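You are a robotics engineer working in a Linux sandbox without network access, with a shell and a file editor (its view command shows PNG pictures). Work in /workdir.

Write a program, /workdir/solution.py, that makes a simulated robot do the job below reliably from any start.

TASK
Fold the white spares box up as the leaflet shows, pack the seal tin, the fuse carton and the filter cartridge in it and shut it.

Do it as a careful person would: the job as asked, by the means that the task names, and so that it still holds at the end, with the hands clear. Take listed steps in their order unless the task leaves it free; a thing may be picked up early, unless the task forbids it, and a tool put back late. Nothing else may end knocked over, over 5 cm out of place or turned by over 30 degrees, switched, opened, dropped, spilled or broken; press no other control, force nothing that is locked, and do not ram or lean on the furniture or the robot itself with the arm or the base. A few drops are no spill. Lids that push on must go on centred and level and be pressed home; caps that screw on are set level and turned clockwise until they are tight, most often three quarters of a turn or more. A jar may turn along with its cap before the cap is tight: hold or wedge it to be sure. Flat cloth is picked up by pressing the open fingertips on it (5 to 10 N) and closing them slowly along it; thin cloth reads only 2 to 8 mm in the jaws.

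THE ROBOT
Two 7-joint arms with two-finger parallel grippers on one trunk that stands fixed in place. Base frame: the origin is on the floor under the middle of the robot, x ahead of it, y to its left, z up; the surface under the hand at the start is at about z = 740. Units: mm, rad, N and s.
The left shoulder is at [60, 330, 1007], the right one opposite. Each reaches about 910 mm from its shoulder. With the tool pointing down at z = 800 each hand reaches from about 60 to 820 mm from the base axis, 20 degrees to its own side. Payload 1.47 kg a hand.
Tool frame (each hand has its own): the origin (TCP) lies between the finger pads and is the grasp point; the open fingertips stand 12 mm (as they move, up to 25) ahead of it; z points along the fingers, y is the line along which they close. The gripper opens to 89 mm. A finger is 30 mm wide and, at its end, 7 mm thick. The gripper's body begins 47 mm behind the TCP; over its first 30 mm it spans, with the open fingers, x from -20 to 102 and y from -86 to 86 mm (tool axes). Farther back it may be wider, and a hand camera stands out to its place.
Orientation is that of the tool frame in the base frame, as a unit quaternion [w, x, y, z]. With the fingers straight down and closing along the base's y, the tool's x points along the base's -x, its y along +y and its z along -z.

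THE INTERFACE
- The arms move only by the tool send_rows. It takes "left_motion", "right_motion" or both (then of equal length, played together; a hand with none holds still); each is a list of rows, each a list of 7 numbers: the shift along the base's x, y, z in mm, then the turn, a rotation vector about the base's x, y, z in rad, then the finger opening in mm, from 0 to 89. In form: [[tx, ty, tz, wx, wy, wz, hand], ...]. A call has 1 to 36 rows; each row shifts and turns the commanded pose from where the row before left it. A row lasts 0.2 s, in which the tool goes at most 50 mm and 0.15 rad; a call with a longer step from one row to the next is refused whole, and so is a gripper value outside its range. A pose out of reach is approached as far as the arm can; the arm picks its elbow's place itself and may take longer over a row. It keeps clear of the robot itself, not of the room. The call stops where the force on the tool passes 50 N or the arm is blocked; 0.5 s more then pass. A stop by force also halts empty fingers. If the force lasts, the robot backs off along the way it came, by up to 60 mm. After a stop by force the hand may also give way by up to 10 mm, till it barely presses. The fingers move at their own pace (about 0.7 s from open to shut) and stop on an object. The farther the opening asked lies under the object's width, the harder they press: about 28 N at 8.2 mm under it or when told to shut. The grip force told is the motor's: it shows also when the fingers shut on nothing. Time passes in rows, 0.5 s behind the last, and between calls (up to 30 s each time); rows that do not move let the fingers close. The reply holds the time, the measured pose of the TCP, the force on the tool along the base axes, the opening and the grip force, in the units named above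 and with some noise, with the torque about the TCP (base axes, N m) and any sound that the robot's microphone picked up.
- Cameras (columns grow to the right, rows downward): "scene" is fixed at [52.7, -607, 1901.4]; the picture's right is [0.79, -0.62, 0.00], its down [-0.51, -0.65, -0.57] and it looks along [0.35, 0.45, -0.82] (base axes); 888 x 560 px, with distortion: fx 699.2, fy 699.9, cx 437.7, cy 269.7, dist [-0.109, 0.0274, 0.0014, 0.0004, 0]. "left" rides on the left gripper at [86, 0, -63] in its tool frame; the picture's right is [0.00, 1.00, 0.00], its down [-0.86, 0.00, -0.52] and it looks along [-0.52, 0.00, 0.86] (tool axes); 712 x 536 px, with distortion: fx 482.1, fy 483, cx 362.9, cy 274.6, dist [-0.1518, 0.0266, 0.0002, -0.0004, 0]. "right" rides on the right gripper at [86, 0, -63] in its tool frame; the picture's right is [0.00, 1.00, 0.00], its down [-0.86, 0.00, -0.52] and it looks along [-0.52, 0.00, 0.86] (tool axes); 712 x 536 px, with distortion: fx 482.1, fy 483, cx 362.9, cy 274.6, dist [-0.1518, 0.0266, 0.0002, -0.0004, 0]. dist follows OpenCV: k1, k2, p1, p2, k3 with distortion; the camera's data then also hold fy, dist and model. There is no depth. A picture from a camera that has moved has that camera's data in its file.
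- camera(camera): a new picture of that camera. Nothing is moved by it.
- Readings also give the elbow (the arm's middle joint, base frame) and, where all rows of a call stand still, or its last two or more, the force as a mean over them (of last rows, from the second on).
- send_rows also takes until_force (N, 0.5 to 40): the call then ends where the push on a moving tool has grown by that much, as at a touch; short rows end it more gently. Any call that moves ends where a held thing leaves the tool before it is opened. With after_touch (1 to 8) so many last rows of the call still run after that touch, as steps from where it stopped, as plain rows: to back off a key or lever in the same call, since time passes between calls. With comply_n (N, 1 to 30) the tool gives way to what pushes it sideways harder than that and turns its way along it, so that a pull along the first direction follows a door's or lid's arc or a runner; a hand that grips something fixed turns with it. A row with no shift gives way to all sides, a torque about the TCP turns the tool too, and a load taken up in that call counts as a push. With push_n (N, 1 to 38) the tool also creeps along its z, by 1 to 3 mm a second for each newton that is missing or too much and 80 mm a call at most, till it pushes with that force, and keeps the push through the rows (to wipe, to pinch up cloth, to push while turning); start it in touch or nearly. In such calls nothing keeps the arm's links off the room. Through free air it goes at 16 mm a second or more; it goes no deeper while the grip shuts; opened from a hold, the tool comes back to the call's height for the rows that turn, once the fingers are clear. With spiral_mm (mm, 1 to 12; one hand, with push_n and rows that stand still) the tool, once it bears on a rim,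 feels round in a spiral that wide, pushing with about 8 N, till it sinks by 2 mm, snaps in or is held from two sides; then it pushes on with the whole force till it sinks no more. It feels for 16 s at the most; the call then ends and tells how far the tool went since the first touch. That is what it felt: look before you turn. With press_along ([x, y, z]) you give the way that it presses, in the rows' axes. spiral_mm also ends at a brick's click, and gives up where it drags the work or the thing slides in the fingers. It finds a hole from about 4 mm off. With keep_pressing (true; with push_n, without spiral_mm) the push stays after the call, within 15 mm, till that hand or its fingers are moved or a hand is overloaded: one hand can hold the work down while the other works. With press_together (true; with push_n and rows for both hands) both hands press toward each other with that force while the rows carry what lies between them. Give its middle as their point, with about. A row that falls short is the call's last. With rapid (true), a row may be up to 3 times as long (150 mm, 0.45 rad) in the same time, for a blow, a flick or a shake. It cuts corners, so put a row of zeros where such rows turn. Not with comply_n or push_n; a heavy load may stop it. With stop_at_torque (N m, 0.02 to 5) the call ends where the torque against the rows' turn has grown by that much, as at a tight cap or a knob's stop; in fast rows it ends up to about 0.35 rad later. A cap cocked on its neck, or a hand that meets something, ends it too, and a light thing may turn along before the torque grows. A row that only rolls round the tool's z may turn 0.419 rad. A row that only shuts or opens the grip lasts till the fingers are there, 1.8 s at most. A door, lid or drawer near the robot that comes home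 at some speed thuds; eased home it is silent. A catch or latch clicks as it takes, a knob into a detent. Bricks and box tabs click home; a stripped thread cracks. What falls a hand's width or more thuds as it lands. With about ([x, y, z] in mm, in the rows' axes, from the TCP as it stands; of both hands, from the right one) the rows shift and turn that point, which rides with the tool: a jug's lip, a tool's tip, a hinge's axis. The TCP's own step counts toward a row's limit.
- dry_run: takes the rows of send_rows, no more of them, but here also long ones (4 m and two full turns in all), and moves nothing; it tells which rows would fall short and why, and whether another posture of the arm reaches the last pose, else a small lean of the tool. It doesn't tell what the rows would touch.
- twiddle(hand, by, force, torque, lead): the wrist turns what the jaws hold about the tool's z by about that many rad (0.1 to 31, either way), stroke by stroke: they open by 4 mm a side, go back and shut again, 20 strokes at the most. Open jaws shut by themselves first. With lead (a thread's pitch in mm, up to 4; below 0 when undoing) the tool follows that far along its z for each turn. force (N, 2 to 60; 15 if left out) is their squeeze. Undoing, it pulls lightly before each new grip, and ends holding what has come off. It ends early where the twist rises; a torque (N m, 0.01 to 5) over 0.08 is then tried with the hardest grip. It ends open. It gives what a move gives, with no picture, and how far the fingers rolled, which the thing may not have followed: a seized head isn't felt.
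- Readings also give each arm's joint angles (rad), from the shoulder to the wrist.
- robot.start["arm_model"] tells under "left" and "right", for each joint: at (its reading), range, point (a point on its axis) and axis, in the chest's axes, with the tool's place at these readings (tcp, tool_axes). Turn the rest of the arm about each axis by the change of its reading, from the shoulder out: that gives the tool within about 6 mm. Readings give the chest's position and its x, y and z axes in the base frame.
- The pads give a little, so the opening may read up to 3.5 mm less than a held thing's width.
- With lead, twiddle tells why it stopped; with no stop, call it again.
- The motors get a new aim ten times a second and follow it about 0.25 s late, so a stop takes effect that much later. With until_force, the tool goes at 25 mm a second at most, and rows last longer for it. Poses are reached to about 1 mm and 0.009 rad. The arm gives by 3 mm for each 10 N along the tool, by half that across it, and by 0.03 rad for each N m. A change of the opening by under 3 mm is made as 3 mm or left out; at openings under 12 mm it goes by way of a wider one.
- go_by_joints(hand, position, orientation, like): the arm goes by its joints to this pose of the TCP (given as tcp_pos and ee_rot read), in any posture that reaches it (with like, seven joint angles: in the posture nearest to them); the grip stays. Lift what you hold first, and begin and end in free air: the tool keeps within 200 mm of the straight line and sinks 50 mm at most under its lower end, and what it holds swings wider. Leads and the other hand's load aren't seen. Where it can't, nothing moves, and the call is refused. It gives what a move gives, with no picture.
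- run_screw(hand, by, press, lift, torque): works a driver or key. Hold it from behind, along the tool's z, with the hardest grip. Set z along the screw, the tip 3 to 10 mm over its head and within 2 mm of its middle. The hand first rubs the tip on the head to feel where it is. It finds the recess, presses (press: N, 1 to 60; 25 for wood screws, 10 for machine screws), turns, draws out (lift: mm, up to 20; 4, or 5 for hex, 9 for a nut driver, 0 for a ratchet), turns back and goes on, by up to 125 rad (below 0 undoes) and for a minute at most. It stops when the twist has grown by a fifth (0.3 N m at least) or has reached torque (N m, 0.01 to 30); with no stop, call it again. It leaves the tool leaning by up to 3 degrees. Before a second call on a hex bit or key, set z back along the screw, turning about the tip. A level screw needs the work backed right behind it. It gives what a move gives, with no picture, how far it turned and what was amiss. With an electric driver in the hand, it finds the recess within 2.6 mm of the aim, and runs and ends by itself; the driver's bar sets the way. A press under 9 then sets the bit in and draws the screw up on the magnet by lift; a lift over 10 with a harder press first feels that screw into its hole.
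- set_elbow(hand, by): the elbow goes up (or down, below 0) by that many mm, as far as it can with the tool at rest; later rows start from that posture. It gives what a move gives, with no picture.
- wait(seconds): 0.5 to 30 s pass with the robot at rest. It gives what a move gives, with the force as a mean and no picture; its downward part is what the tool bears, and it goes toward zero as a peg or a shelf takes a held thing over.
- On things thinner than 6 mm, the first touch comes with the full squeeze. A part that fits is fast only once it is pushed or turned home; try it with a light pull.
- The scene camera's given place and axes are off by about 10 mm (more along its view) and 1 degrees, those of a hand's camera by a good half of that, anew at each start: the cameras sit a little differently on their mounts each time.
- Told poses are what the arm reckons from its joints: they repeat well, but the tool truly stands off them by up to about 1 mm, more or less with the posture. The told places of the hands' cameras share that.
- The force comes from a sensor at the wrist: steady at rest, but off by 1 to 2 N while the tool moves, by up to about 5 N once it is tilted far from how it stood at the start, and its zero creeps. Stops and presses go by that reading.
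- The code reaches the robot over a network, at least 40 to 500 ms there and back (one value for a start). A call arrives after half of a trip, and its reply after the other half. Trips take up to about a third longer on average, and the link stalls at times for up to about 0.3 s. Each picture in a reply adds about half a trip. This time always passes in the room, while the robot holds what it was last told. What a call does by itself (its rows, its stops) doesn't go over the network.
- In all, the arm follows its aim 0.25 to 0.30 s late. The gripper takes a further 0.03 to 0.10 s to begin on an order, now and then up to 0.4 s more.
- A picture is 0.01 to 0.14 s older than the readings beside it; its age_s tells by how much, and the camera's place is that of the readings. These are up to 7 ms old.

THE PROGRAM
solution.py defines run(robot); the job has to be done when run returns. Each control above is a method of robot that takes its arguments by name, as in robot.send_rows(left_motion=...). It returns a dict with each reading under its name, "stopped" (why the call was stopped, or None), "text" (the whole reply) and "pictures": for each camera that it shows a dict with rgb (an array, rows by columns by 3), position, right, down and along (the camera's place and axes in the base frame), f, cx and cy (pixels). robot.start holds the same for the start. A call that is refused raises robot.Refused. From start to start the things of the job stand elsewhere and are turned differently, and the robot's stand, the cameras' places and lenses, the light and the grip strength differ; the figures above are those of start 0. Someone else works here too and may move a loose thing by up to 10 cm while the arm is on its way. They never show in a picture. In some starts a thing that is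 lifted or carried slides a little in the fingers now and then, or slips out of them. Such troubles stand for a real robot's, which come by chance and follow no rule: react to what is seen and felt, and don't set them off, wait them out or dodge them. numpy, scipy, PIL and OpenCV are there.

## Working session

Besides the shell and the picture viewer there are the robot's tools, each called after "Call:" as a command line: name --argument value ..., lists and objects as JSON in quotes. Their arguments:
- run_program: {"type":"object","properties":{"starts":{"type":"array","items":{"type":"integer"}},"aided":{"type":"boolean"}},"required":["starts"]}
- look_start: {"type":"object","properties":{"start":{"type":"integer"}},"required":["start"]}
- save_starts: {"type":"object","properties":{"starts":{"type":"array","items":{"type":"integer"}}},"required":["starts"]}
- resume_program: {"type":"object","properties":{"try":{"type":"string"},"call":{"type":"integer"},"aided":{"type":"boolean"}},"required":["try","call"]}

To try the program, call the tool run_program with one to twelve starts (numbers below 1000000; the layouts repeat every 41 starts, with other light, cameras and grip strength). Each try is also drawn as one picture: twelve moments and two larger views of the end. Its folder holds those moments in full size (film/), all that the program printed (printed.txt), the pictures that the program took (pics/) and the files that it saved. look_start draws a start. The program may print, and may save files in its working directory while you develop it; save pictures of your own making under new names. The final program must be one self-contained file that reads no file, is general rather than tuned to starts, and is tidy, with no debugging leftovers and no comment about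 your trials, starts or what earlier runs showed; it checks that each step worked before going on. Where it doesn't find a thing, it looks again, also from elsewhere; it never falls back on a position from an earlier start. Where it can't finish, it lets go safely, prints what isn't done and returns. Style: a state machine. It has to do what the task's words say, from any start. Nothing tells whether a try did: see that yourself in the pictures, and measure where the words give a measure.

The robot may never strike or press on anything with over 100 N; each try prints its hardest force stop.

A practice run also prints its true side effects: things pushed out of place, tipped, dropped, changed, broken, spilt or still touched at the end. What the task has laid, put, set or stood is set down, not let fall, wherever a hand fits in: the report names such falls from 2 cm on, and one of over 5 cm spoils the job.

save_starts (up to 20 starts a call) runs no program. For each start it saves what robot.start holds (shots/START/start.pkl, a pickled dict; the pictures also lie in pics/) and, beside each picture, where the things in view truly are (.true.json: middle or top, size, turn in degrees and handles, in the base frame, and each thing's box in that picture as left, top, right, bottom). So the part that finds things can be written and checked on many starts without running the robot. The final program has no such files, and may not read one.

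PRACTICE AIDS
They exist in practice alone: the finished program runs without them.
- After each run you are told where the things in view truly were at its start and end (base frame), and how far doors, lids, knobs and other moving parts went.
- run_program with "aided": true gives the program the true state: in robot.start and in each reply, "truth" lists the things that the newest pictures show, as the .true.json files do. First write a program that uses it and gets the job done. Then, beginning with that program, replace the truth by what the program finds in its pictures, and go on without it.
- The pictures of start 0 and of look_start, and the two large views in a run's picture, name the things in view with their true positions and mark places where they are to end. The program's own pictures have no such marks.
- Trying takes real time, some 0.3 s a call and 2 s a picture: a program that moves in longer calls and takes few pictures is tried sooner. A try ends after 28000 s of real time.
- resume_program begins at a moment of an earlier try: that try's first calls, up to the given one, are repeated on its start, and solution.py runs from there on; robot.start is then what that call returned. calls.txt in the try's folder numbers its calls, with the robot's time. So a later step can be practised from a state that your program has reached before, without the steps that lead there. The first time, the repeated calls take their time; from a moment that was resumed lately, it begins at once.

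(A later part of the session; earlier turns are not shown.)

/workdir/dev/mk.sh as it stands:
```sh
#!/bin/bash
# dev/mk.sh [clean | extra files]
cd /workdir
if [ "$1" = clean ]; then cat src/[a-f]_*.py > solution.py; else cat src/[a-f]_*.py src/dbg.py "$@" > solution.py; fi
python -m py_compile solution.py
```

```bash
cd /workdir && cat src/a_base.py
```

```text
"""Folds the white spares box, packs the three spares into it and shuts it."""
import re
from collections import Counter, namedtuple
from contextlib import suppress
from functools import partial
from itertools import groupby, permutations, product, takewhile

import cv2
import numpy as np
from scipy.ndimage import distance_transform_edt, gaussian_filter1d
from scipy.optimize import least_squares
from scipy.spatial import cKDTree
from scipy.spatial.transform import Rotation

# ---------------------------------------------------------------- geometry

X, Y, Z = np.eye(3)
DOWN = [0.0, 0.0, -1.0]
TABLE = 740.0
HANDS = ('left', 'right')
OUTWARD = {'left': 1, 'right': -1}
SHOULDER = {hand: np.array([60, 330 * OUTWARD[hand], 1007]) for hand in HANDS}
STIFFNESS = 1.6                         # N/mm, of a fingertip in contact

Pose = namedtuple('Pose', 'p R g')      # TCP, tool axes, finger opening


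class Trouble(Exception):
    """A step did not work."""


class OutOfReach(Trouble):
    """A hand fell short of its way."""


def vec(*v):
    return np.array(v, float)


def unit(v):
    v = np.asarray(v, float)
    return v / np.linalg.norm(v)


def sin(deg):
    return np.sin(np.radians(deg))


def cos(deg):
    return np.cos(np.radians(deg))


def wrap(deg):
    return (deg + 180) % 360 - 180


def beyond(value, limit):
    return np.maximum(value - limit, 0)


def turn(axis, deg):
    return Rotation.from_rotvec(unit(axis) * np.radians(deg)).as_matrix()


def axes(z, x):
    """Axes with the given z, and x as near to the given one as can be."""
    z = unit(z)
    x = unit(x - z * (x @ z))
    return np.column_stack([x, np.cross(z, x), z])


def leaning(toward, deg):
    """Finger direction of a hand whose wrist leans over that way."""
    return -toward * sin(deg) - Z * cos(deg)


def tip_ahead(g):
    """How far the fingertips stand ahead of the TCP at this opening."""
    return float(np.interp(g, [0, 10, 30, 50, 70, 89], [24.6, 25, 24.9, 22.8, 19, 12.1]))


def tip_of(pose, finger=None):
    """Point between the fingertips, or the pad's tip of the finger on the side `finger`."""
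    across = 0 if finger is None else np.sign(pose.R[:, 1] @ finger) * pose.g / 2
    return pose.p + pose.R @ vec(0, across, tip_ahead(pose.g))


def tip_at(point, R, g, finger=None):
    """The pose that brings tip_of to this point."""
    return Pose(point - tip_of(Pose(np.zeros(3), R, g), finger), R, g)


def moved(pose, by, g=None):
    return Pose(pose.p + by, pose.R, pose.g if g is None else g)


def stretch(hand, pose):
    """Distance from shoulder to wrist that a pose takes; the arm spans from 170 to 649 mm."""
    arm = pose.p - 247 * pose.R[:, 2] - SHOULDER[hand]
    along = arm @ pose.R[:, 2]
    return np.hypot(along, np.sqrt(np.sum(arm * arm, axis=-1) - along ** 2) - 76)


def hand_balls(pose):
    """Middles and radii of balls that cover a hand, its camera and its wrist."""
    finger = [(pose.g / 2 + 4, 8, 16), (pose.g / 2 + 8, -18, 18), (pose.g / 2.7 + 38, -50, 18), (25, -68, 32)]
    balls = np.array([*((0, side * y, z, radius) for side in (1, -1) for y, z, radius in finger),
                      *((0, 0, z, 46) for z in range(-100, -290, -45)),
                      (-44, 0, -97, 28), (60, 0, -103, 18), (89, 0, -80, 28)])
    return pose.p + balls[:, :3] @ pose.R.T, balls[:, 3]


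def clearance(one, other):
    (p, r), (q, s) = hand_balls(one), hand_balls(other)
    return np.min(np.linalg.norm(p[:, None] - q, axis=-1) - r[:, None] - s)


class Place:
    """Where a thing lies. For the box: the middle of its base, A toward the lid, L to the left of that."""

    def __init__(self, x, y, deg):
        self.o, self.deg = vec(x, y, TABLE), deg
        self.R = turn(Z, deg)
        self.A, self.L = self.R[:, 0], self.R[:, 1]

    def at(self, a, l, z=0):
        return self.o + self.R @ vec(a, l, z)

    def world(self, points):
        return self.o + points @ self.R.T

    def local(self, points):
        return (points - self.o) @ self.R


# ---------------------------------------------------------------- arms

class Arms:
    """Moves the hands along lists of poses and keeps what they were last told."""

    def __init__(self, robot):
        self.robot = robot
        self.read = dict(robot.start)
        self.aim, self.strain, self.floor, self.heard = {}, {}, {}, ''
        for hand in HANDS:
            self.aim[hand] = self.pose(hand)._replace(g=min(89.0, self.width(hand)))

    def pose(self, hand):
        w, x, y, z = self.read[hand + '_ee_rot']
        return Pose(vec(*self.read[hand + '_tcp_pos']), Rotation.from_quat([x, y, z, w]).as_matrix(),
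                    self.width(hand))

    def width(self, hand):
        return self.read[hand + '_width']

    def force(self, hand):
        return vec(*self.read[hand + '_wrist_force'])

    def sync(self, hand):
        self.aim[hand] = self.pose(hand)._replace(g=self.aim[hand].g)

    def note(self, reply):
        self.read.update(reply)
        self.heard += str(reply.get('heard', ''))
        for hand in HANDS:
            if any(key.startswith(hand + ' hand out of reach') for key in reply):
                raise OutOfReach('the %s hand cannot reach there' % hand)
        return reply

    def wait(self, seconds):
        self.note(self.robot.wait(seconds=seconds))

    def settle(self, hand, pose, like=(0.2, -0.5, 0.0, 2.2, -0.1, 0.9, 0.3)):
        """Goes to the pose in a posture like that: as a rule, elbow up and wrist in the middle of its range."""
        orientation = np.roll(Rotation.from_matrix(pose.R).as_quat(), 1).tolist()
        self.note(self.robot.go_by_joints(hand=hand, position=pose.p.tolist(), orientation=orientation, like=[*like]))
        self.sync(hand)

    def _stations(self, paths, step, swing):
        """The poses after each row, with equally many for both hands."""
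        legs = max(len(path) for path in paths.values())
        paths = {h: [self.aim[h], *path] + [path[-1]] * (legs - len(path)) for h, path in paths.items()}
        out = {h: [] for h in paths}
        for i in range(legs):
            spin = {h: Rotation.from_matrix(p[i + 1].R @ p[i].R.T).as_rotvec() for h, p in paths.items()}
            rows = max(max(np.linalg.norm(p[i + 1].p - p[i].p) / step, np.linalg.norm(spin[h]) / swing)
                       for h, p in paths.items())
            rows = max(1, int(np.ceil(rows - 1e-6)))
            for h, p in paths.items():
                a, b = p[i], p[i + 1]
                for t in np.arange(1, rows + 1) / rows:
                    R = Rotation.from_rotvec(spin[h] * t).as_matrix() @ a.R
                    out[h].append(Pose(a.p + (b.p - a.p) * t, R, a.g + (b.g - a.g) * t))
        return out

    @staticmethod
    def _rows(start, stations):
        return [[float(v) for v in (*(b.p - a.p), *Rotation.from_matrix(b.R @ a.R.T).as_rotvec(), b.g)]
                for a, b in zip([start, *stations], stations)]

    def send(self, paths, step=40, swing=0.14, rest=0, **options):
        """Plays the paths ({hand: poses}); gives the reason of a stop and what was left undone."""
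        todo = self._stations(paths, step, swing)
        todo = {h: s + s[-1:] * rest for h, s in todo.items()}
        while any(todo.values()):
            rows = {h + '_motion': self._rows(self.aim[h], s[:36]) for h, s in todo.items()}
            why = self.note(self.robot.send_rows(**rows, **options))['stopped']
            if why:
                row = re.search(r'row (\d+)', why)
                done = int(row.group(1)) - 1 if row else 0
                for h, s in todo.items():
                    self.aim[h] = s[min(done, len(s) - 1)]
                    if "on the row's line" in why:
                        way = s[-1].p - s[0].p
                        way = way / max(np.linalg.norm(way), 1e-6)
                        self.aim[h] = moved(self.aim[h], way * ((self.pose(h).p - self.aim[h].p) @ way))
                    else:
                        self.sync(h)
                return why, {h: s[done:] for h, s in todo.items()}
            for h, s in todo.items():
                self.aim[h] = s[:36][-1]
            todo = {h: s[36:] for h, s in todo.items()}
        return None, todo

    def follow(self, paths, **options):
        """Plays the paths to their end; a flap that slips off the fingers is no reason to stop."""
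        for _ in range(6):
            why, paths = self.send(paths, **options)
            if why is None:
                return
            if 'left the tool' not in why:
                break
        raise Trouble('the arm ' + why)

    def go(self, hand, *path, **options):
        self.follow({hand: list(path)}, **options)

    def shift(self, hand, by, g=None, **options):
        self.go(hand, moved(self.aim[hand], by, g), **options)

    def lower(self, hand, depth, sure, force, step):
        """Creeps down until something is felt, and gives the depth reached. Above `sure` it tries again, harder."""
        top, goal = self.pose(hand).p[2], moved(self.aim[hand], -Z * depth)
        for limit in (force, 2 * force):
            if top - self.pose(hand).p[2] < sure:
                self.send({hand: [goal]}, step=step, until_force=limit)
        return top - self.pose(hand).p[2]

    def press(self, hand, force):
        """Presses straight down, eases off what that drags sideways, and keeps on pressing until this hand is moved."""
        free, ease = self.force(hand), np.zeros(3)
        self.strain[hand] = -Z * force / STIFFNESS
        for rows, may_ease in ((4, True), (3, True), (3, False), (3, False)):
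            stopped = self.note(self.robot.send_rows(
                **{hand + '_motion': [[*(ease / rows).tolist(), 0, 0, 0, float(self.aim[hand].g)]] * rows},
                push_n=force, keep_pressing=True, press_along=DOWN))['stopped']
            self.sync(hand)
            self.strain[hand] += ease
            felt = self.force(hand) - free
            ease = felt * vec(1, 1, 0) / STIFFNESS * (may_ease and np.hypot(*felt[:2]) > 2)
            if not stopped and not ease.any():
                return
        raise Trouble('the %s hand finds no hold' % hand)

    def release(self, *hands, aside=0):
        """Takes presses back the way they were built up, so that nothing is dragged along."""
        paths = {h: [moved(self.aim[h], Z * 8 + aside - self.strain.pop(h))] for h in hands if h in self.strain}
        if paths:
            self.follow(paths, step=12)
        for hand in paths:
            self.sync(hand)

    @staticmethod
    def heading(hand, R):
        """Which way the camera side points, counted without a jump over the wrist's whole range."""
        upright = Rotation.align_vectors([-Z], [R[:, 2]])[0].apply(R[:, 0])
        shift = 25 * OUTWARD[hand]
        return wrap(np.degrees(np.arctan2(upright[1], upright[0])) + shift) - shift

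    def route(self, hand, goal, over, wide):
        """Up to the height `over`, across in a bow that is so wide, and down to the goal."""
        start = self.aim[hand]
        a, b = (moved(p, Z * max(0, TABLE + over - tip_of(p)[2])) for p in (start, goal))
        first, last = self.heading(hand, a.R), self.heading(hand, b.R)
        path = [a]
        for t in (0.25, 0.5, 0.75):
            z = unit(a.R[:, 2] * (1 - t) + b.R[:, 2] * t)
            level = axes(-Z, turn(Z, first + (last - first) * t) @ X)
            R = Rotation.align_vectors([z], [-Z])[0].as_matrix() @ level
            bow = vec(0, OUTWARD[hand], 0.5) * wide
            path.append(Pose(a.p + (b.p - a.p) * t + bow, R, a.g + (b.g - a.g) * t))
        return path + [b, goal]

    def risk(self, plan):
        """A cost that grows as the hands come near each other in these moves."""
        now, cost = dict(self.aim), 0
        for paths in plan:
            for poses in zip(*self._stations(paths, 30, 0.15).values()):
                now.update(zip(paths, poses))
                cost += beyond(22, clearance(*now.values())) ** 2
        return cost

    def travel(self, goals, over=90):
        """Takes the hands ({hand: pose}) through free air: together or in turn, whichever keeps them apart."""
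        self.release(*goals)
        turns = [[list(goals)], *([[hand] for hand in order] for order in permutations(goals) if len(goals) > 1)]
        ways = list(product(turns, (0, 100)))
        while True:
            plans = [[{h: self.route(h, goals[h], over, wide) for h in hands} for hands in order]
                     for order, wide in ways]
            best = np.argmin([self.risk(plan) + 50 * rank for rank, plan in enumerate(plans)])
            try:
                for paths in plans[best]:
                    self.follow(paths, step=48, swing=0.145)
                return
            except OutOfReach:
                del ways[best]
                if len(ways) < len(turns):
                    raise
            finally:
                for hand in goals:
                    self.sync(hand)

    def reach_round(self, goals):
        """Travels with the left elbow swung outward, so that the right wrist finds room beside that forearm."""
        high = moved(goals['left'], Z * 100)
        self.travel({**goals, 'left': high}, over=120)
        self.settle('left', high, (-0.2, 0.6, 0.7, 1.7, -0.4, 1.2, self.read['left_joint angles'][6]))
        self.go('left', goals['left'], step=25)
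```

```bash
cd /workdir && grep -n "#109\|#108\|#110" runs/117_start968/dbg.txt | cut -c1-700; grep -c "" runs/117_start968/dbg.txt; grep -h "STOP" runs/1[01]*_start*/dbg.txt | cut -c1-200 | sed 's/.*\[/[/' | sort | uniq -c
```

```text
16:   STOP #109 stopped in row 4 (right hand): the force on the tool passed its limit at 50 N (the reading ['fold_ears', 'hold', 'press']
40
      2 ['bring_lid_over', 'push', 'slow']
      2 ['close_lid', 'bring_lid_over', 'push']
      1 ['drag', 'slide', 'send_rows']
      8 ['drag', 'slide']
      1 ['e', 'slide2']
      1 ['fold_ears', 'fold_ear']
      1 ['fold_ears', 'hold', 'press']
      1 ['raise_sides', 'hold', 'press']
      1 base 0 STOP 385->470 got -81,-11,3 stopped in row 3 (right hand):
```

```bash
cd /workdir && cat src/b_see.py src/c_room.py
```

```text
# ---------------------------------------------------------------- the box and the spares

CARD, RIM = 3.0, 51.5                   # thickness of the card, height of the walls

# One half of the box's outline, part by part: its height, and its corners as (a, l).
HALF_OUTLINE = {
    'front': (CARD, [(-171.5, 0), (-171.5, 26), (-174.5, 28), (-174.5, 60), (-171.5, 62), (-171.5, 75), (-124.5, 78)]),
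    'sides': (CARD, [(-121.6, 84), (-121.6, 119), (-103, 129), (-65, 129), (-63, 131), (63, 131), (65, 129),
                     (101.5, 129), (120.4, 119), (120.4, 84)]),
    'lid': (CARD, [(124, 84), (132, 94.5), (143, 103.7), (155, 111.2), (169, 118.5), (214.5, 118.5), (230.7, 77),
                   (235, 75), (240, 71), (279.6, 59.7), (279.6, 0)]),
    'rim': (RIM, [(-68.5, 0), (-68.5, 76), (-63, 79.5), (55, 79.5)]),
}
FLAT = ('front', 'sides', 'lid')


def outline(parts, pitch=5):
    """Points along the outline of these parts, and the outward normals there."""
    points, normals = [], []
    for height, corners in map(HALF_OUTLINE.get, parts):
        corners = [vec(a, l, height) for a, l in corners]
        for p, q in zip(corners, corners[1:]):
            length, way = np.linalg.norm(q - p), unit(q - p)
            for s in np.arange(4, length - 3.9, pitch):
                for mirror in (vec(1, 1, 1), vec(1, -1, 1)):
                    points.append((p + way * s) * mirror)
                    normals.append(np.cross(Z, way) * mirror)
    return np.array(points), np.array(normals)


def patch(a0, a1, l0, l1, z=0, pitch=15):
    """Points that cover a level rectangle, its border included."""
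    a, l = (np.linspace(u, v, int(np.ceil(abs(v - u) / pitch)) + 1) for u, v in ((a0, a1), (l0, l1)))
    return np.array([(u, v, z) for u in a for v in l])


def circle(radius, z=0, count=36):
    return np.array([(radius * cos(t), radius * sin(t), z) for t in np.arange(count) * 360 / count])


def disc(radius):
    return np.vstack([circle(radius), circle(radius * 0.7, count=24), circle(radius * 0.4, count=12)])


# width: across the grip; body: points of its footprint; face: the corners of its coloured part;
# colour: a test of (log red/green, log blue/green); spot: its place in the box.
Spare = namedtuple('Spare', 'width round body face colour spot')
SPARES = {
    'seal tin': Spare(50, True, disc(25), circle(22.5, 20), lambda r, b: (b - r > 0.3) & (b > 0), (-14, 33)),
    'fuse carton': Spare(56, False, patch(-28, 28, -18, 18, pitch=5),
                         np.vstack([patch(-28, 28, -18, 18, z, 60) for z in (0, 20)]),
                         lambda r, b: (b < -0.45) & (abs(r - 0.1) < 0.17), (34, 0)),
    'filter cartridge': Spare(44, True, disc(22), circle(22, 20), lambda r, b: (r < -0.25) & (b < -0.05), (-14, -36)),
}
UPTURNED = {'seal tin': SPARES['seal tin']._replace(face=np.vstack([circle(25), circle(25, 20)]),
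                                                    colour=lambda r, b: (abs(r) < 0.06) & (b > -0.07))}


# ---------------------------------------------------------------- seeing

WOOD = vec(0.085, 0, -0.185)            # tint of the table top
CAMERA, CAMERA_TILT = vec(86, 0, -63), 31


def tint(rgb):
    """Log of each colour against the green, which light and shade leave alone."""
    level = np.log(rgb + 20)
    return level - level[..., 1:2]


def warmth(rgb):
    """About 0 on the white card and 1 on the wood."""
    t = tint(rgb)
    return (t[..., 0] - t[..., 2]) / (WOOD[0] - WOOD[2])


def wooden(rgb):
    return (abs(warmth(rgb) - 1.1) < 0.55) & (abs(tint(rgb)[..., 0] - WOOD[0]) < 0.08) & (rgb[..., 1] > 55)


def looking(eye, target, heading=0):
    """The pose that has the hand's camera at `eye`, looking at `target`."""
    R = axes(target - eye, turn(Z, heading) @ X) @ turn(Y, CAMERA_TILT)
    return Pose(eye - R @ CAMERA, R, 89)


def looking_down(x, y, height, heading=0, tilt=0):
    """The same, for a camera over (x, y) that looks down and by `tilt` back under its hand."""
    eye = vec(x, y, TABLE + height)
    return looking(eye, eye + leaning(turn(Z, heading) @ X, tilt), heading)


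def grid(middle, half, pitch):
    """A square of level points; rows run along x and columns along y."""
    steps = np.arange(-half, half + 1e-6, pitch)
    return middle + X * steps[:, None, None] + Y * steps[None, :, None]


class Lens:
    """What has been learnt about a hand's camera: how it sits on its mount, and its colour cast."""

    def __init__(self):
        self.fix, self.gain = np.zeros(6), None


class View:
    """A picture of a hand's camera. The first one of a lens has to show mostly table."""

    def __init__(self, picture, lens):
        self.lens = lens
        self.focal, self.centre = vec(picture['f'], picture['fy']), vec(picture['cx'], picture['cy'])
        self.dist = vec(*picture['dist'])
        self.told = vec(*picture['position']), axes(picture['along'], vec(*picture['right']))
        rgb = np.asarray(picture['rgb'], np.float32)
        if lens.gain is None:
            upper = cv2.blur(rgb, (5, 5))[:len(rgb) * 2 // 3].reshape(-1, 3)
            warm = warmth(upper)
            low, high = np.percentile(warm, [60, 85])
            lens.gain = np.exp(WOOD - np.median(tint(upper[(warm >= low) & (warm <= high)]), axis=0))
        self.rgb = np.maximum((rgb + 20) * lens.gain - 20, 0).astype(np.float32)

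    def camera(self, fix=None):
        fix = self.lens.fix if fix is None else fix
        p, R = self.told
        return p + R @ fix[:3], R @ Rotation.from_rotvec(fix[3:]).as_matrix()

    def sights(self, points):
        """The ways to these points, in the camera's axes."""
        p, R = self.camera()
        local = (points - p) @ R
        return local / np.maximum(local[..., 2:], 1e-3)

    def colours(self, points):
        """The colours in which these points show; not a number where the picture ends."""
        x, y, _ = np.moveaxis(np.clip(self.sights(points), -2, 2), -1, 0)
        k1, k2, p1, p2, k3 = self.dist
        r2 = x * x + y * y
        radial = 1 + r2 * (k1 + r2 * (k2 + r2 * k3))
        u = self.focal[0] * (x * radial + 2 * p1 * x * y + p2 * (r2 + 2 * x * x)) + self.centre[0]
        v = self.focal[1] * (y * radial + 2 * p2 * x * y + p1 * (r2 + 2 * y * y)) + self.centre[1]
        u[r2 > 1.7] = -9
        u, v = (w.reshape(len(w), -1).astype(np.float32) for w in (u, v))
        return cv2.remap(self.rgb, u, v, cv2.INTER_LINEAR, borderValue=(np.nan,) * 3).reshape(points.shape)

    def against_table(self, box, points, normals):
        """Which points of an outline have the table behind them, rather than the wall that they are the top of."""
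        return (np.sum((box.local(self.camera()[0]) - points) * normals, axis=1) <= 0) | (points[:, 2] <= CARD)

    def edges(self, box, points, normals, reach):
        """Which points of an outline have an edge from card to wood within `reach`, and the sights to it."""
        steps = np.arange(-reach - 3, reach + 3.1, 0.5)
        across = normals[:, None, None] * steps[:, None, None]
        along = np.cross(Z, normals)[:, None, None] * np.arange(-2, 3)[:, None]
        rgb = self.colours(box.world(points[:, None, None] + across + along)).mean(axis=2)
        warm, blue = warmth(rgb), rgb[..., 2]
        drop = np.nan_to_num(-gaussian_filter1d(blue, 1.5, axis=1, order=1, truncate=2.7)[:, 6:-6])
        card = (warm[:, :-12] < 0.4) & (blue[:, :-12] > 0.4 * np.median(self.rgb[::8, ::8, 2]))
        best = np.argmax(drop * (card & (warm[:, 12:] > 0.55)), axis=1)
        found = np.flatnonzero((best > 0) & (best < drop.shape[1] - 1) & self.against_table(box, points, normals))
        before, peak, after = (drop[found, best[found] + i] for i in (-1, 0, 1))
        between = np.clip((before - after) / (2 * (before - 2 * peak + after) - 1e-9), -1, 1)
        offset = steps[6:][best[found]] + 0.5 * between
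        return found, self.sights(box.world(points[found] + normals[found] * offset[:, None]))

    def spares(self, spare, middle, half, floor=0):
        """All patches near `middle` that have this spare's colour and shape, as (misfit, place)."""
        pitch = 1 if half < 200 else 2
        level = grid(vec(*middle[:2], TABLE + floor + 20), half, pitch)
        red, _, blue = np.moveaxis(tint(self.colours(level)), -1, 0)
        mask = spare.colour(red, blue).astype(np.uint8)
        for operation, size in ((cv2.MORPH_CLOSE, 3), (cv2.MORPH_OPEN, 3)):
            mask = cv2.morphologyEx(mask, operation, np.ones((size, size), np.uint8))
        eye, ways = self.camera()[0], circle(1)
        for contour in cv2.findContours(mask, cv2.RETR_EXTERNAL, cv2.CHAIN_APPROX_SIMPLE)[0]:
            if not 700 < cv2.contourArea(cv2.convexHull(contour)) * pitch ** 2 < 4500:
                continue
            rim = level[contour[:, 0, 1], contour[:, 0, 0]]
            extent, centre = (rim @ ways.T).max(axis=0) + pitch / 2, rim.mean(axis=0)
            for deg in [0] if spare.round else range(0, 180, 2):
                rays = Place(*centre[:2], deg).world(spare.face) + Z * floor - eye
                gap = extent - ((eye + rays * (centre[2] - eye[2]) / rays[:, 2:]) @ ways.T).max(axis=0)
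                shift = 2 * gap @ ways / len(ways)
                yield np.sqrt(np.mean((gap - ways @ shift) ** 2)), Place(*(centre + shift)[:2], deg)


def bare(views, points):
    """The share of these points behind which some view shows the table."""
    return np.mean(np.any([wooden(view.colours(points)) for view in views], axis=0))


def coloured(views, spare, points):
    """The largest share of these points that a view shows in this spare's colour."""
    return max(np.mean(spare.colour(*tint(view.colours(points))[:, ::2].T)) for view in views)


def shifted(view, parts, box):
    """Whether the table shows, from above and clear of the side walls, where these parts are thought to lie."""
    points, normals = outline(parts)
    inside = points - normals * 7
    rays = box.local(view.camera()[0]) - inside
    a, l, _ = abs(inside + rays * RIM / rays[:, 2:]).T
    clear = (rays[:, 2] > np.linalg.norm(rays, axis=1) * cos(55)) & ((a > 135) | (l < 65))
    return np.sum(wooden(view.colours(box.world(inside))) & clear) > 7


def match_box(views, parts, middle, half, turns):
    """The place where card inside the outline and wood outside it fit best, to some 5 mm."""
    pitch, margin = 4, 300
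    points, normals = outline(parts)
    level = grid(middle + Z * points[0, 2], half + margin, pitch)
    wood = sum(np.nan_to_num(warmth(view.colours(level)).clip(0, 1) - 0.5) for view in views).astype(np.float32)
    best = -np.inf, None
    for deg in turns:
        stamp = np.zeros((2 * margin // pitch + 1,) * 2, np.float32)
        for depth in (-12, -8, -4, 4, 8, 12):
            cells = np.rint(((points + normals * depth) @ turn(Z, deg).T + margin) / pitch).astype(int)
            np.add.at(stamp, (cells[:, 0], cells[:, 1]), np.sign(depth))
        _, score, _, (col, row) = cv2.minMaxLoc(cv2.matchTemplate(wood, stamp, cv2.TM_CCORR))
        if score > best[0]:
            best = score, Place(middle[0] - half + row * pitch, middle[1] - half + col * pitch, wrap(deg))
    return best[1]


def fit_box(views, parts, box, reaches=(10, 5, 3), lenses=()):
    """Fits the place, and the mounts of `lenses`, to the edges of these parts."""
    points, normals = outline(parts)

    def misfits(x):
        fixes = {lens: x[3 + 6 * i:9 + 6 * i] for i, lens in enumerate(lenses)}
        gaps = []
        for view, (found, sights) in zip(views, edges):
            p, R = view.camera(fixes.get(view.lens))
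            rays = sights @ R.T
            hits = p + rays * (TABLE + points[found, 2:] - p[2]) / rays[:, 2:]
            gaps.append(np.sum((Place(*x[:3]).local(hits) - points[found]) * normals[found], axis=1))
        return np.concatenate(gaps)

    x = np.concatenate([[*box.o[:2], box.deg], *(lens.fix for lens in lenses)])
    prior = np.concatenate([x[:3], np.zeros(len(x) - 3)])
    spread = np.concatenate([[30, 30, 10], *([3, 3, 5, 0.007, 0.007, 0.007] for _ in lenses)])
    for reach in reaches:
        edges = [view.edges(Place(*x[:3]), points, normals, reach) for view in views]
        x = least_squares(lambda x: np.concatenate([misfits(x), (x - prior) / spread]), x, x_scale=spread,
                          loss='soft_l1', f_scale=0.7).x
        for i, lens in enumerate(lenses):
            lens.fix = x[3 + 6 * i:9 + 6 * i]
    return Place(x[0], x[1], wrap(x[2]))


def showing(views, part, box):
    """The share of a part's outline that has an edge in some view, of what could have one."""
    points, normals = outline([part])
    could = np.any([view.against_table(box, points, normals) for view in views], axis=0).sum()
    return len({i for view in views for i in view.edges(box, points, normals, 5)[0]}) / max(could, len(points) / 2)


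# ---------------------------------------------------------------- room on the table

# What the box and the fingers take up at the table's level, and what the hands take up above it.
BLANK = outline(FLAT, 14)[0]
TRAY = np.vstack([outline(['lid'], 14)[0], outline(['rim'], 14)[0]])
LID_ROOM = [patch(120, 225, -120, 120), patch(225, 280, -72, 72)]
FOLD_LOW = np.vstack([patch(-195, -120, -80, 80), patch(-135, 135, -142, 142), patch(-25, 25, -160, 160), *LID_ROOM])
FOLD_HIGH = patch(-200, 220, -240, 240, pitch=25)
SHUT_LOW = np.vstack([patch(-90, 120, -90, 90), patch(165, 215, -148, 148), patch(280, 305, -25, 25), *LID_ROOM])
SHUT_HIGH = np.vstack([patch(-250, 300, -190, 190, pitch=25), patch(300, 400, -110, 110, pitch=25)])
PIVOT = vec(52, 0, 0)                   # the middle of the blank


def spread(points, places):
    """Where the points of a thing lie for each (x, y, deg) of an array of places."""
    x, y, deg = np.moveaxis(np.asarray(places, float)[..., None], -2, 0)
    a, l = points[:, 0], points[:, 1]
    return np.stack([x + a * cos(deg) - l * sin(deg), y + a * sin(deg) + l * cos(deg)], axis=-1)


def numbers(place):
    return vec(*place.o[:2], place.deg)


def gap(points, others):
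    """The least distance, seen from above, between two sets of points."""
    return cKDTree(others[:, :2]).query(points[..., :2])[0].min(axis=-1)


def in_way(points, spares, margin=8):
    """For each spare, whether it lies among the points."""
    return np.array([np.linalg.norm(points - place.o[:2], axis=-1).min(axis=-1)
                     < np.linalg.norm(SPARES[name].body, axis=1).max() + margin for name, place in spares.items()])


class Room:
    """A map of the table top, which tells how far it is to the things that have to be left alone."""

    PITCH = 4

    def __init__(self, views, box):
        self.level = grid(vec(560, 0, TABLE), 720, self.PITCH)
        self.open = np.any([wooden(view.colours(self.level)) for view in views], axis=0)
        self.edge = self.level[np.argmax(self.open.sum(axis=1) * self.PITCH > 250), 0, 0]
        half = [vec(a, l, 0) for part in FLAT for a, l in HALF_OUTLINE[part][1]]
        corners = self.cells(box.world(np.vstack([half, half[::-1] * vec(1, -1, 1)])))
        blank = cv2.fillPoly(np.zeros(self.open.shape, np.uint8), [corners[:, ::-1].astype(np.int32)], 1)
        self.open |= cv2.dilate(blank, np.ones((3, 3), np.uint8)) > 0
        self.to_any = self.to_tall = None
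        self.awkward = []               # places of the box where the work has gone wrong

    def cells(self, points):
        return np.rint((points[..., :2] - self.level[0, 0, :2]) / self.PITCH).astype(int).clip(0, len(self.level) - 1)

    def read(self, chart, points):
        cells = self.cells(points)
        return chart[cells[..., 0], cells[..., 1]]

    def on_table(self, place):
        return np.mean(self.read(self.open, place.world(circle(45)))) > 0.4

    def measure(self, spares):
        """Sorts what else stands on the table: small things are taken to be low, all others to be tall."""
        ahead = self.level[..., 0]
        free = self.open | ((ahead > 185) & (ahead < self.edge + 12))
        for place in spares.values():
            free |= np.linalg.norm(self.level - place.o, axis=-1) < 42
        _, labels, stats, _ = cv2.connectedComponentsWithStats((~free).astype(np.uint8))
        area = stats[labels, cv2.CC_STAT_AREA] * self.PITCH ** 2 * ~free
        self.to_any, self.to_tall = (
            self.PITCH * (distance_transform_edt(area <= least) - distance_transform_edt(area > least))
            for least in (500, 3500))

    def crowding(self, low, high=None, margin=14):
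        """A cost that grows as low points come near anything, and high points near tall things."""
        cost = beyond(margin, self.read(self.to_any, low).min(axis=-1)) ** 2
        return cost if high is None else cost + beyond(0, self.read(self.to_tall, high).min(axis=-1)) ** 2 / 25

    def _choose(self, box, ideal, drawback, low, high, poses, spares, slack):
        """The best place near `ideal` for a piece of work; the present one, if it is not much worse."""
        places = np.array([numbers(box), *((x, y, ideal[2]) for x in self.edge + np.arange(90, 260, 10)
                                           for y in range(-200, 300, 10))])
        taken = spread(low, places)
        cost = self.crowding(taken, spread(high, places)) + self.crowding(taken, margin=30) / 20
        cost += 6 * in_way(taken, spares).sum(axis=0) + drawback(*places.T)
        cost += np.sum((wrap(places - ideal)[:, 2:] / 3) ** 2, axis=1)
        cost += np.sum(((places - ideal)[:, :2] / (25, 60)) ** 2, axis=1)
        cost += 15 * sum(np.linalg.norm(places - numbers(place), axis=1) < 35 for place in self.awkward)
        for hand, pose in poses(Place(0, 0, ideal[2])):
            reach = stretch(hand, moved(pose, places * (1, 1, 0)))
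            cost += beyond(reach, 600) ** 2 / 40 + beyond(190, reach) ** 2 / 4
        return box if cost[0] < cost.min() + slack else Place(*places[np.argmin(cost)])

    def place_to_fold(self, box, spares, slack):
        def drawback(x, y, deg):
            """A finger hooks on the table's edge if the blank ends just there; far to the left, the arms meet."""
            depth, left = x - self.edge, y - 150 * sin(deg)
            return beyond(145, depth) ** 2 / 4 + 30 * (abs(depth - 171) < 15) + beyond(left, 165) ** 2 / 10

        ideal = vec(max(self.edge + 200, 440), np.clip(box.o[1], 40, 120), 0)
        return self._choose(box, ideal, drawback, FOLD_LOW, FOLD_HIGH, fold_poses, spares, slack)

    def place_to_shut(self, box, slack=0):
        def drawback(x, _y, _deg):
            """Nearer than 455 mm, the left arm comes too close to the trunk."""
            return beyond(max(self.edge + 150, 455), x) ** 2 / 4

        return self._choose(box, vec(465, 20, 90), drawback, SHUT_LOW, SHUT_HIGH, shut_poses, {}, slack)

    def way(self, start, goal, shape, spares, gripped=False):
        """Places that lead a shape to the goal, by way of a spot where it turns.

        Only a gripped one may turn as it goes: a card that pivots on one fingertip slips under the other one.
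        """
        first, last = (vec(*place.world(PIVOT)[:2], place.deg) for place in (start, goal))
        last[2] = first[2] + wrap(last[2] - first[2])
        ends = [last] if abs(last[2] - first[2]) < 120 else [last, last - Z * 360 * np.sign(last[2] - first[2])]
        spots = [first, last, *patch(self.edge + 100, self.edge + 280, last[1] - 180, last[1] + 120, pitch=20)]
        corners = [[first, (x, y, first[2]), (x, y, end[2]), end] for end in ends for x, y, _ in spots]
        corners = np.array(corners + [np.linspace(first, last, 4)] * gripped)
        legs = [np.linspace(corners[:, i], corners[:, i + 1], count + 1, axis=1)[:, 1:]
                for i, count in enumerate((10, 30, 10))]
        ways = np.concatenate([corners[:, :1], *legs], axis=1)
        steps = np.linalg.norm(np.diff(ways, axis=1) * (1, 1, 2), axis=-1)
        ways[..., :2] = spread(-PIVOT[None], ways)[..., 0, :]
        taken = spread(shape, ways)
        cost = self.crowding(taken) + self.crowding(taken, margin=35) / 10 + beyond(self.edge + 85, ways[..., 0]) ** 2
        cost = np.sum((cost[:, 1:] + cost[:, :-1] + 3) * steps, axis=1) / 80
        cost += 6 * in_way(taken.reshape(len(ways), -1, 2), spares).sum(axis=0)
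        return [Place(*place) for place in ways[np.argmin(cost)]]

    def spot_aside(self, hand, name, spares, needed):
        """The nearest place for a spare where it is out of the way and easy to take again."""
        spots = patch(self.edge + 50, self.edge + 380, -600, 600, pitch=10)[:, None, :2]
        others = np.array([place.o for other, place in spares.items() if other != name])
        cost = self.crowding(spots, margin=90)
        cost += beyond(60, gap(spots, needed)) ** 2 + beyond(95, gap(spots, others)) ** 2
        cost += beyond(np.linalg.norm(spots[:, 0] - SHOULDER[hand][:2], axis=1), 620) ** 2
        cost += np.linalg.norm(spots[:, 0] - spares[name].o[:2], axis=1) / 10
        return vec(*spots[np.argmin(cost), 0], TABLE)
```

```bash
cd /workdir && cat src/e_lid.py
```

```text
# ---------------------------------------------------------------- the lid
# The tray stands with its lid to the robot's left. The right hand holds it, the left one works the lid.

def wing(box, side):
    return Flap(HAND_AT[side] + ' wing', box.at(191, side * 75), box.L * side, 43.5, box.A, 172, lean=10)


def tuck(box):
    """It is creased only so far that it clears the table and still glides into the box."""
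    return Flap('tuck', box.at(237, 0), box.A, 42, -box.L, 100)


def over_lid(box):
    """Where the right hand holds while the wings and the tuck are creased."""
    return over_hold(box.at(135, 0), -box.A, 30, -box.A, 56)


def set_wing(arms, free):
    """Presses a folded wing flat for a moment, so that it comes to lean inward and passes inside the side wall."""
    bear_on(arms, 'left', -Z, 7.5, free)
    arms.wait(1.5)


def on_far_side(box, z, g):
    """Gripped there, the tray cannot tip up when its lid is raised."""
    return tip_at(box.at(5, -81.5, z + 3), axes(leaning(-box.A, 20), -box.A), g)


def pinch(arms, hand, pose, thickness):
    """Goes round a wall of the box with the fingers open, and grips it."""
    arms.go(hand, pose, step=12)
    arms.shift(hand, 0 * Z, 0, rest=3)
    still_pinched(arms, hand, thickness)


def still_pinched(arms, hand, thickness):
    if not thickness / 2 < arms.width(hand) < thickness + 4:
        raise Trouble('the card is not between the %s fingers' % hand)


def unpinch(arms, hand, away):
    arms.shift(hand, 0 * Z, 31, rest=1)
    arms.shift(hand, away, step=16)


def on_wing(box, t, g, back=0):
    """The hand round the near, inward leaning wing, when lid and back wall have swung up together by t degrees."""
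    swing, inward = turn(-box.L, t), turn(box.A, 7)
    R = swing @ inward @ axes(leaning(box.A, 45), box.A)
    point = box.at(66.5, 0, MID) + swing @ (box.A * 108 + box.L * 75 + inward @ Z * 21)
    return tip_at(point - R[:, 2] * back, R, 3)._replace(g=g)


def swing_lid(arms, box):
    """Creases the foot of the back wall, so that the lid comes to rest off the table."""
    pinch(arms, 'left', on_wing(box, 0, 30), CARD)
    arms.go('left', *(on_wing(box, t, 0) for t in (10, 20, 30, 40, 50, 58, 64, 55, 45, 35, 27)), step=12, swing=0.1)
    still_pinched(arms, 'left', CARD)
    unpinch(arms, 'left', -arms.aim['left'].R[:, 2] * 60)


def stick(box, a, z, lean, g=0):
    """The leading edge of the left hand's finger that faces the front wall, at this place."""
    R = axes(leaning(box.A, lean), -box.L)
    return tip_at(box.at(a, 0, z) + R[:, 1] * np.sign(R[:, 1] @ box.A) * 7, R, g, -box.A)


def behind_lid(box, wall, t, r, lean, g=0):
    """That fingertip on the outside of the lid, r from its crease, with back wall and lid raised to these angles."""
    a = 66.5 + 51 * cos(wall) + r * cos(t) + MID * sin(t)
    z = MID + 51 * sin(wall) + r * sin(t) - MID * cos(t)
    if t + lean < 90:
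        under = 119.5 - r
        a, z = a + under * (cos(t) - sin(lean)), z + under * (sin(t) - cos(lean))
    return stick(box, a, z, lean, g)


def astride_lid(box, t, g=70):
    """One finger on the lid, the other one backing the back wall."""
    return behind_lid(box, 90, t, np.interp(t, [147, 155], [56, 62.3]) / sin(t - 90), 35, g)


def thumb(box, a, z, lean):
    """The right hand's fingers at the front, with the inner edge of their tips at this place."""
    R = axes(leaning(-box.A, lean), -box.A)
    return tip_at(box.at(a, 0, z) + R[:, 0] * 15, R, 40)


def bring_lid_over(arms, box):
    """Pushes the lid up, gets under the back wall and stands it up, then tips the lid over the tray.

    While it bends the lid, the finger slides down on it: sliding up, it would lift the tray by friction.
    """
    arms.travel({'right': thumb(box, -58, 78, 25), 'left': stick(box, 268, 70, 45)}, over=190)
    hold(arms, 'right', 24)
    free = arms.force('left')

    def push(path, step):
        arms.go('left', *path, step=step)
        if np.linalg.norm(arms.force('left') - free) > 10:
            raise Trouble('the lid is caught on something')

    rise = [(20, 24, 102), (25, 35, 100), (30, 45, 102), (38, 60, 104), (46, 75, 105), (53, 88, 106)]
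    push([stick(box, 244, 36, 45), stick(box, 222, 32, 45), *(behind_lid(box, *p, 45) for p in rise)], 15)
    push([stick(box, a, z, 48) for a, z in [(120, 115), (126, 60), (124, 16)]], 15)
    push([stick(box, 68 + 40 * cos(t), 40 * sin(t), 48) for t in (24, 35, 50, 65, 80, 91)], 7)
    climb = [(86, 88, 10, 45), (80, 84, 45, 45), (76, 84, 90, 45)]
    bend = [(100, 88, 45), (110, 84, 45), (120, 80, 42), (132, 75, 38), (147, 69, 35)]
    push([*(behind_lid(box, *p) for p in climb), *(behind_lid(box, 90, *p) for p in bend)], 8)
    arms.go('left', *(astride_lid(box, 147, g) for g in (0, 25, 50, 70)), step=4)


def tuck_in(arms, box):
    """Bends the tuck back and lowers the lid, until the tuck's edge is behind the front wall."""
    arms.release('right', aside=-box.A * 14)
    arms.go('right', thumb(box, -112, 78, 25), thumb(box, -112, 115, 12), step=15)
    arms.go('left', astride_lid(box, 150), astride_lid(box, 155), step=8)
    bend = [(-76, 115), (-66.5, 95), (-62, 88), (-55, 83), (-47, 80)]
    arms.go('right', *(thumb(box, *p, 12) for p in bend), step=8)
    arms.follow({'left': [astride_lid(box, t) for t in (159, 163, 167)],
                 'right': [thumb(box, *p, 12) for p in [(-47, 72), (-48, 65), (-50, 60)]]}, step=4)
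    arms.go('right', thumb(box, -62, 62, 12), thumb(box, -80, 70, 12), thumb(box, -80, 100, 12), step=10)


def press_lid(arms, box):
    """Takes the lid nearly down and presses it home. Tells whether it came flush with the front wall."""
    arms.go('left', astride_lid(box, 172), astride_lid(box, 175), step=4)
    arms.go('right', thumb(box, -42, 100, 0), thumb(box, -42, 72, 0), step=15)
    flush = 12 < arms.lower('right', 24, 14, force=12, step=3) < 22
    arms.shift('left', Z * 30 + box.A * 30, step=8)
    arms.shift('right', Z * 10, step=3)
    arms.follow({hand: [moved(arms.aim[hand], Z * 130 + Y * 40 * OUTWARD[hand])] for hand in HANDS}, step=25)
    return flush


def shut_poses(box):
    """The poses in shutting that take the longest reach."""
    yield 'right', over_lid(box)
    yield 'right', on_far_side(box, 70, 32)
    yield 'right', thumb(box, -42, 100, 0)
    yield 'left', wing(box, -1).above()
    yield 'left', astride_lid(box, 167)


# ---------------------------------------------------------------- carrying and dragging

def over_spare(point, heading, width, z, g=None):
    """The hand upright, so that its tips stand z over the point once they have shut to this width."""
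    return tip_at(point + Z * z, axes(-Z, turn(Z, heading) @ X), width)._replace(g=width - 9 if g is None else g)


def finger_room(name, place, heading, others):
    """How far the open fingers round a spare stay from the points of other things."""
    inner = SPARES[name].width / 2 + 6
    fingers = np.vstack([patch(-15, 15, side * inner, side * (inner + 11), pitch=5) for side in (1, -1)])
    return gap(Place(*place.o[:2], heading).world(fingers), others)


def on_blank(middle, place, z):
    """Both hands' shut fingers over the flat blank at `place`, set so that they stand well when it is at `middle`."""
    poses = {}
    for hand in HANDS:
        point = middle.o + Y * 108 * OUTWARD[hand]
        reach = (point - SHOULDER[hand]) * (1, 1, 0)
        R = axes(leaning(-unit(reach), np.interp(np.linalg.norm(reach), [540, 700], [0, 20])), reach)
        poses[hand] = tip_at(place.world(middle.local(point)) + Z * z, place.R @ middle.R.T @ R, 0)
    return poses


def on_side_wall(side, box, z, g):
    return tip_at(box.at(0, side * 89, z), axes(leaning(box.L * side, 14), box.A), g)


def on_front_wall(box, z, g):
    return tip_at(box.at(-62.5, 0, z), axes(-Z, -box.L), g)


def slide(arms, way, touch):
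    """Presses the hands on the card where `touch` puts them, and leads it through these places."""
    first = touch(way[0], 0)
    free = {hand: arms.force(hand) for hand in first}
    for hand in first:
        hold(arms, hand, 10)
    offset = {hand: arms.aim[hand].p - pose.p for hand, pose in first.items()}
    arms.follow({hand: [moved(touch(place, 0)[hand], offset[hand]) for place in way[1:]] for hand in first},
                step=6, swing=0.06, push_n=10, press_along=DOWN)
    lag = {hand: (free[hand] - arms.force(hand)) * vec(1, 1, 0) / STIFFNESS for hand in first}
    arms.follow({hand: [moved(arms.aim[hand], lag[hand])] for hand in first})
    arms.release(*first)
```

```bash
cd /workdir && dev/mk.sh clean && python dev/unused.py; awk 'length>120' solution.py; wc -l solution.py; grep -n -i "truth\|aided\|open(\|imwrite\|pickle\|debug\|start [0-9]\|trial" solution.py; md5sum solution.py; cp solution.py old/solution_final_118.py
```

```text
unused local place_to_shut _deg
unused local place_to_shut _y
1696 solution.py
fb3d56369eeef5338b9cd17f0c81d041  solution.py
```

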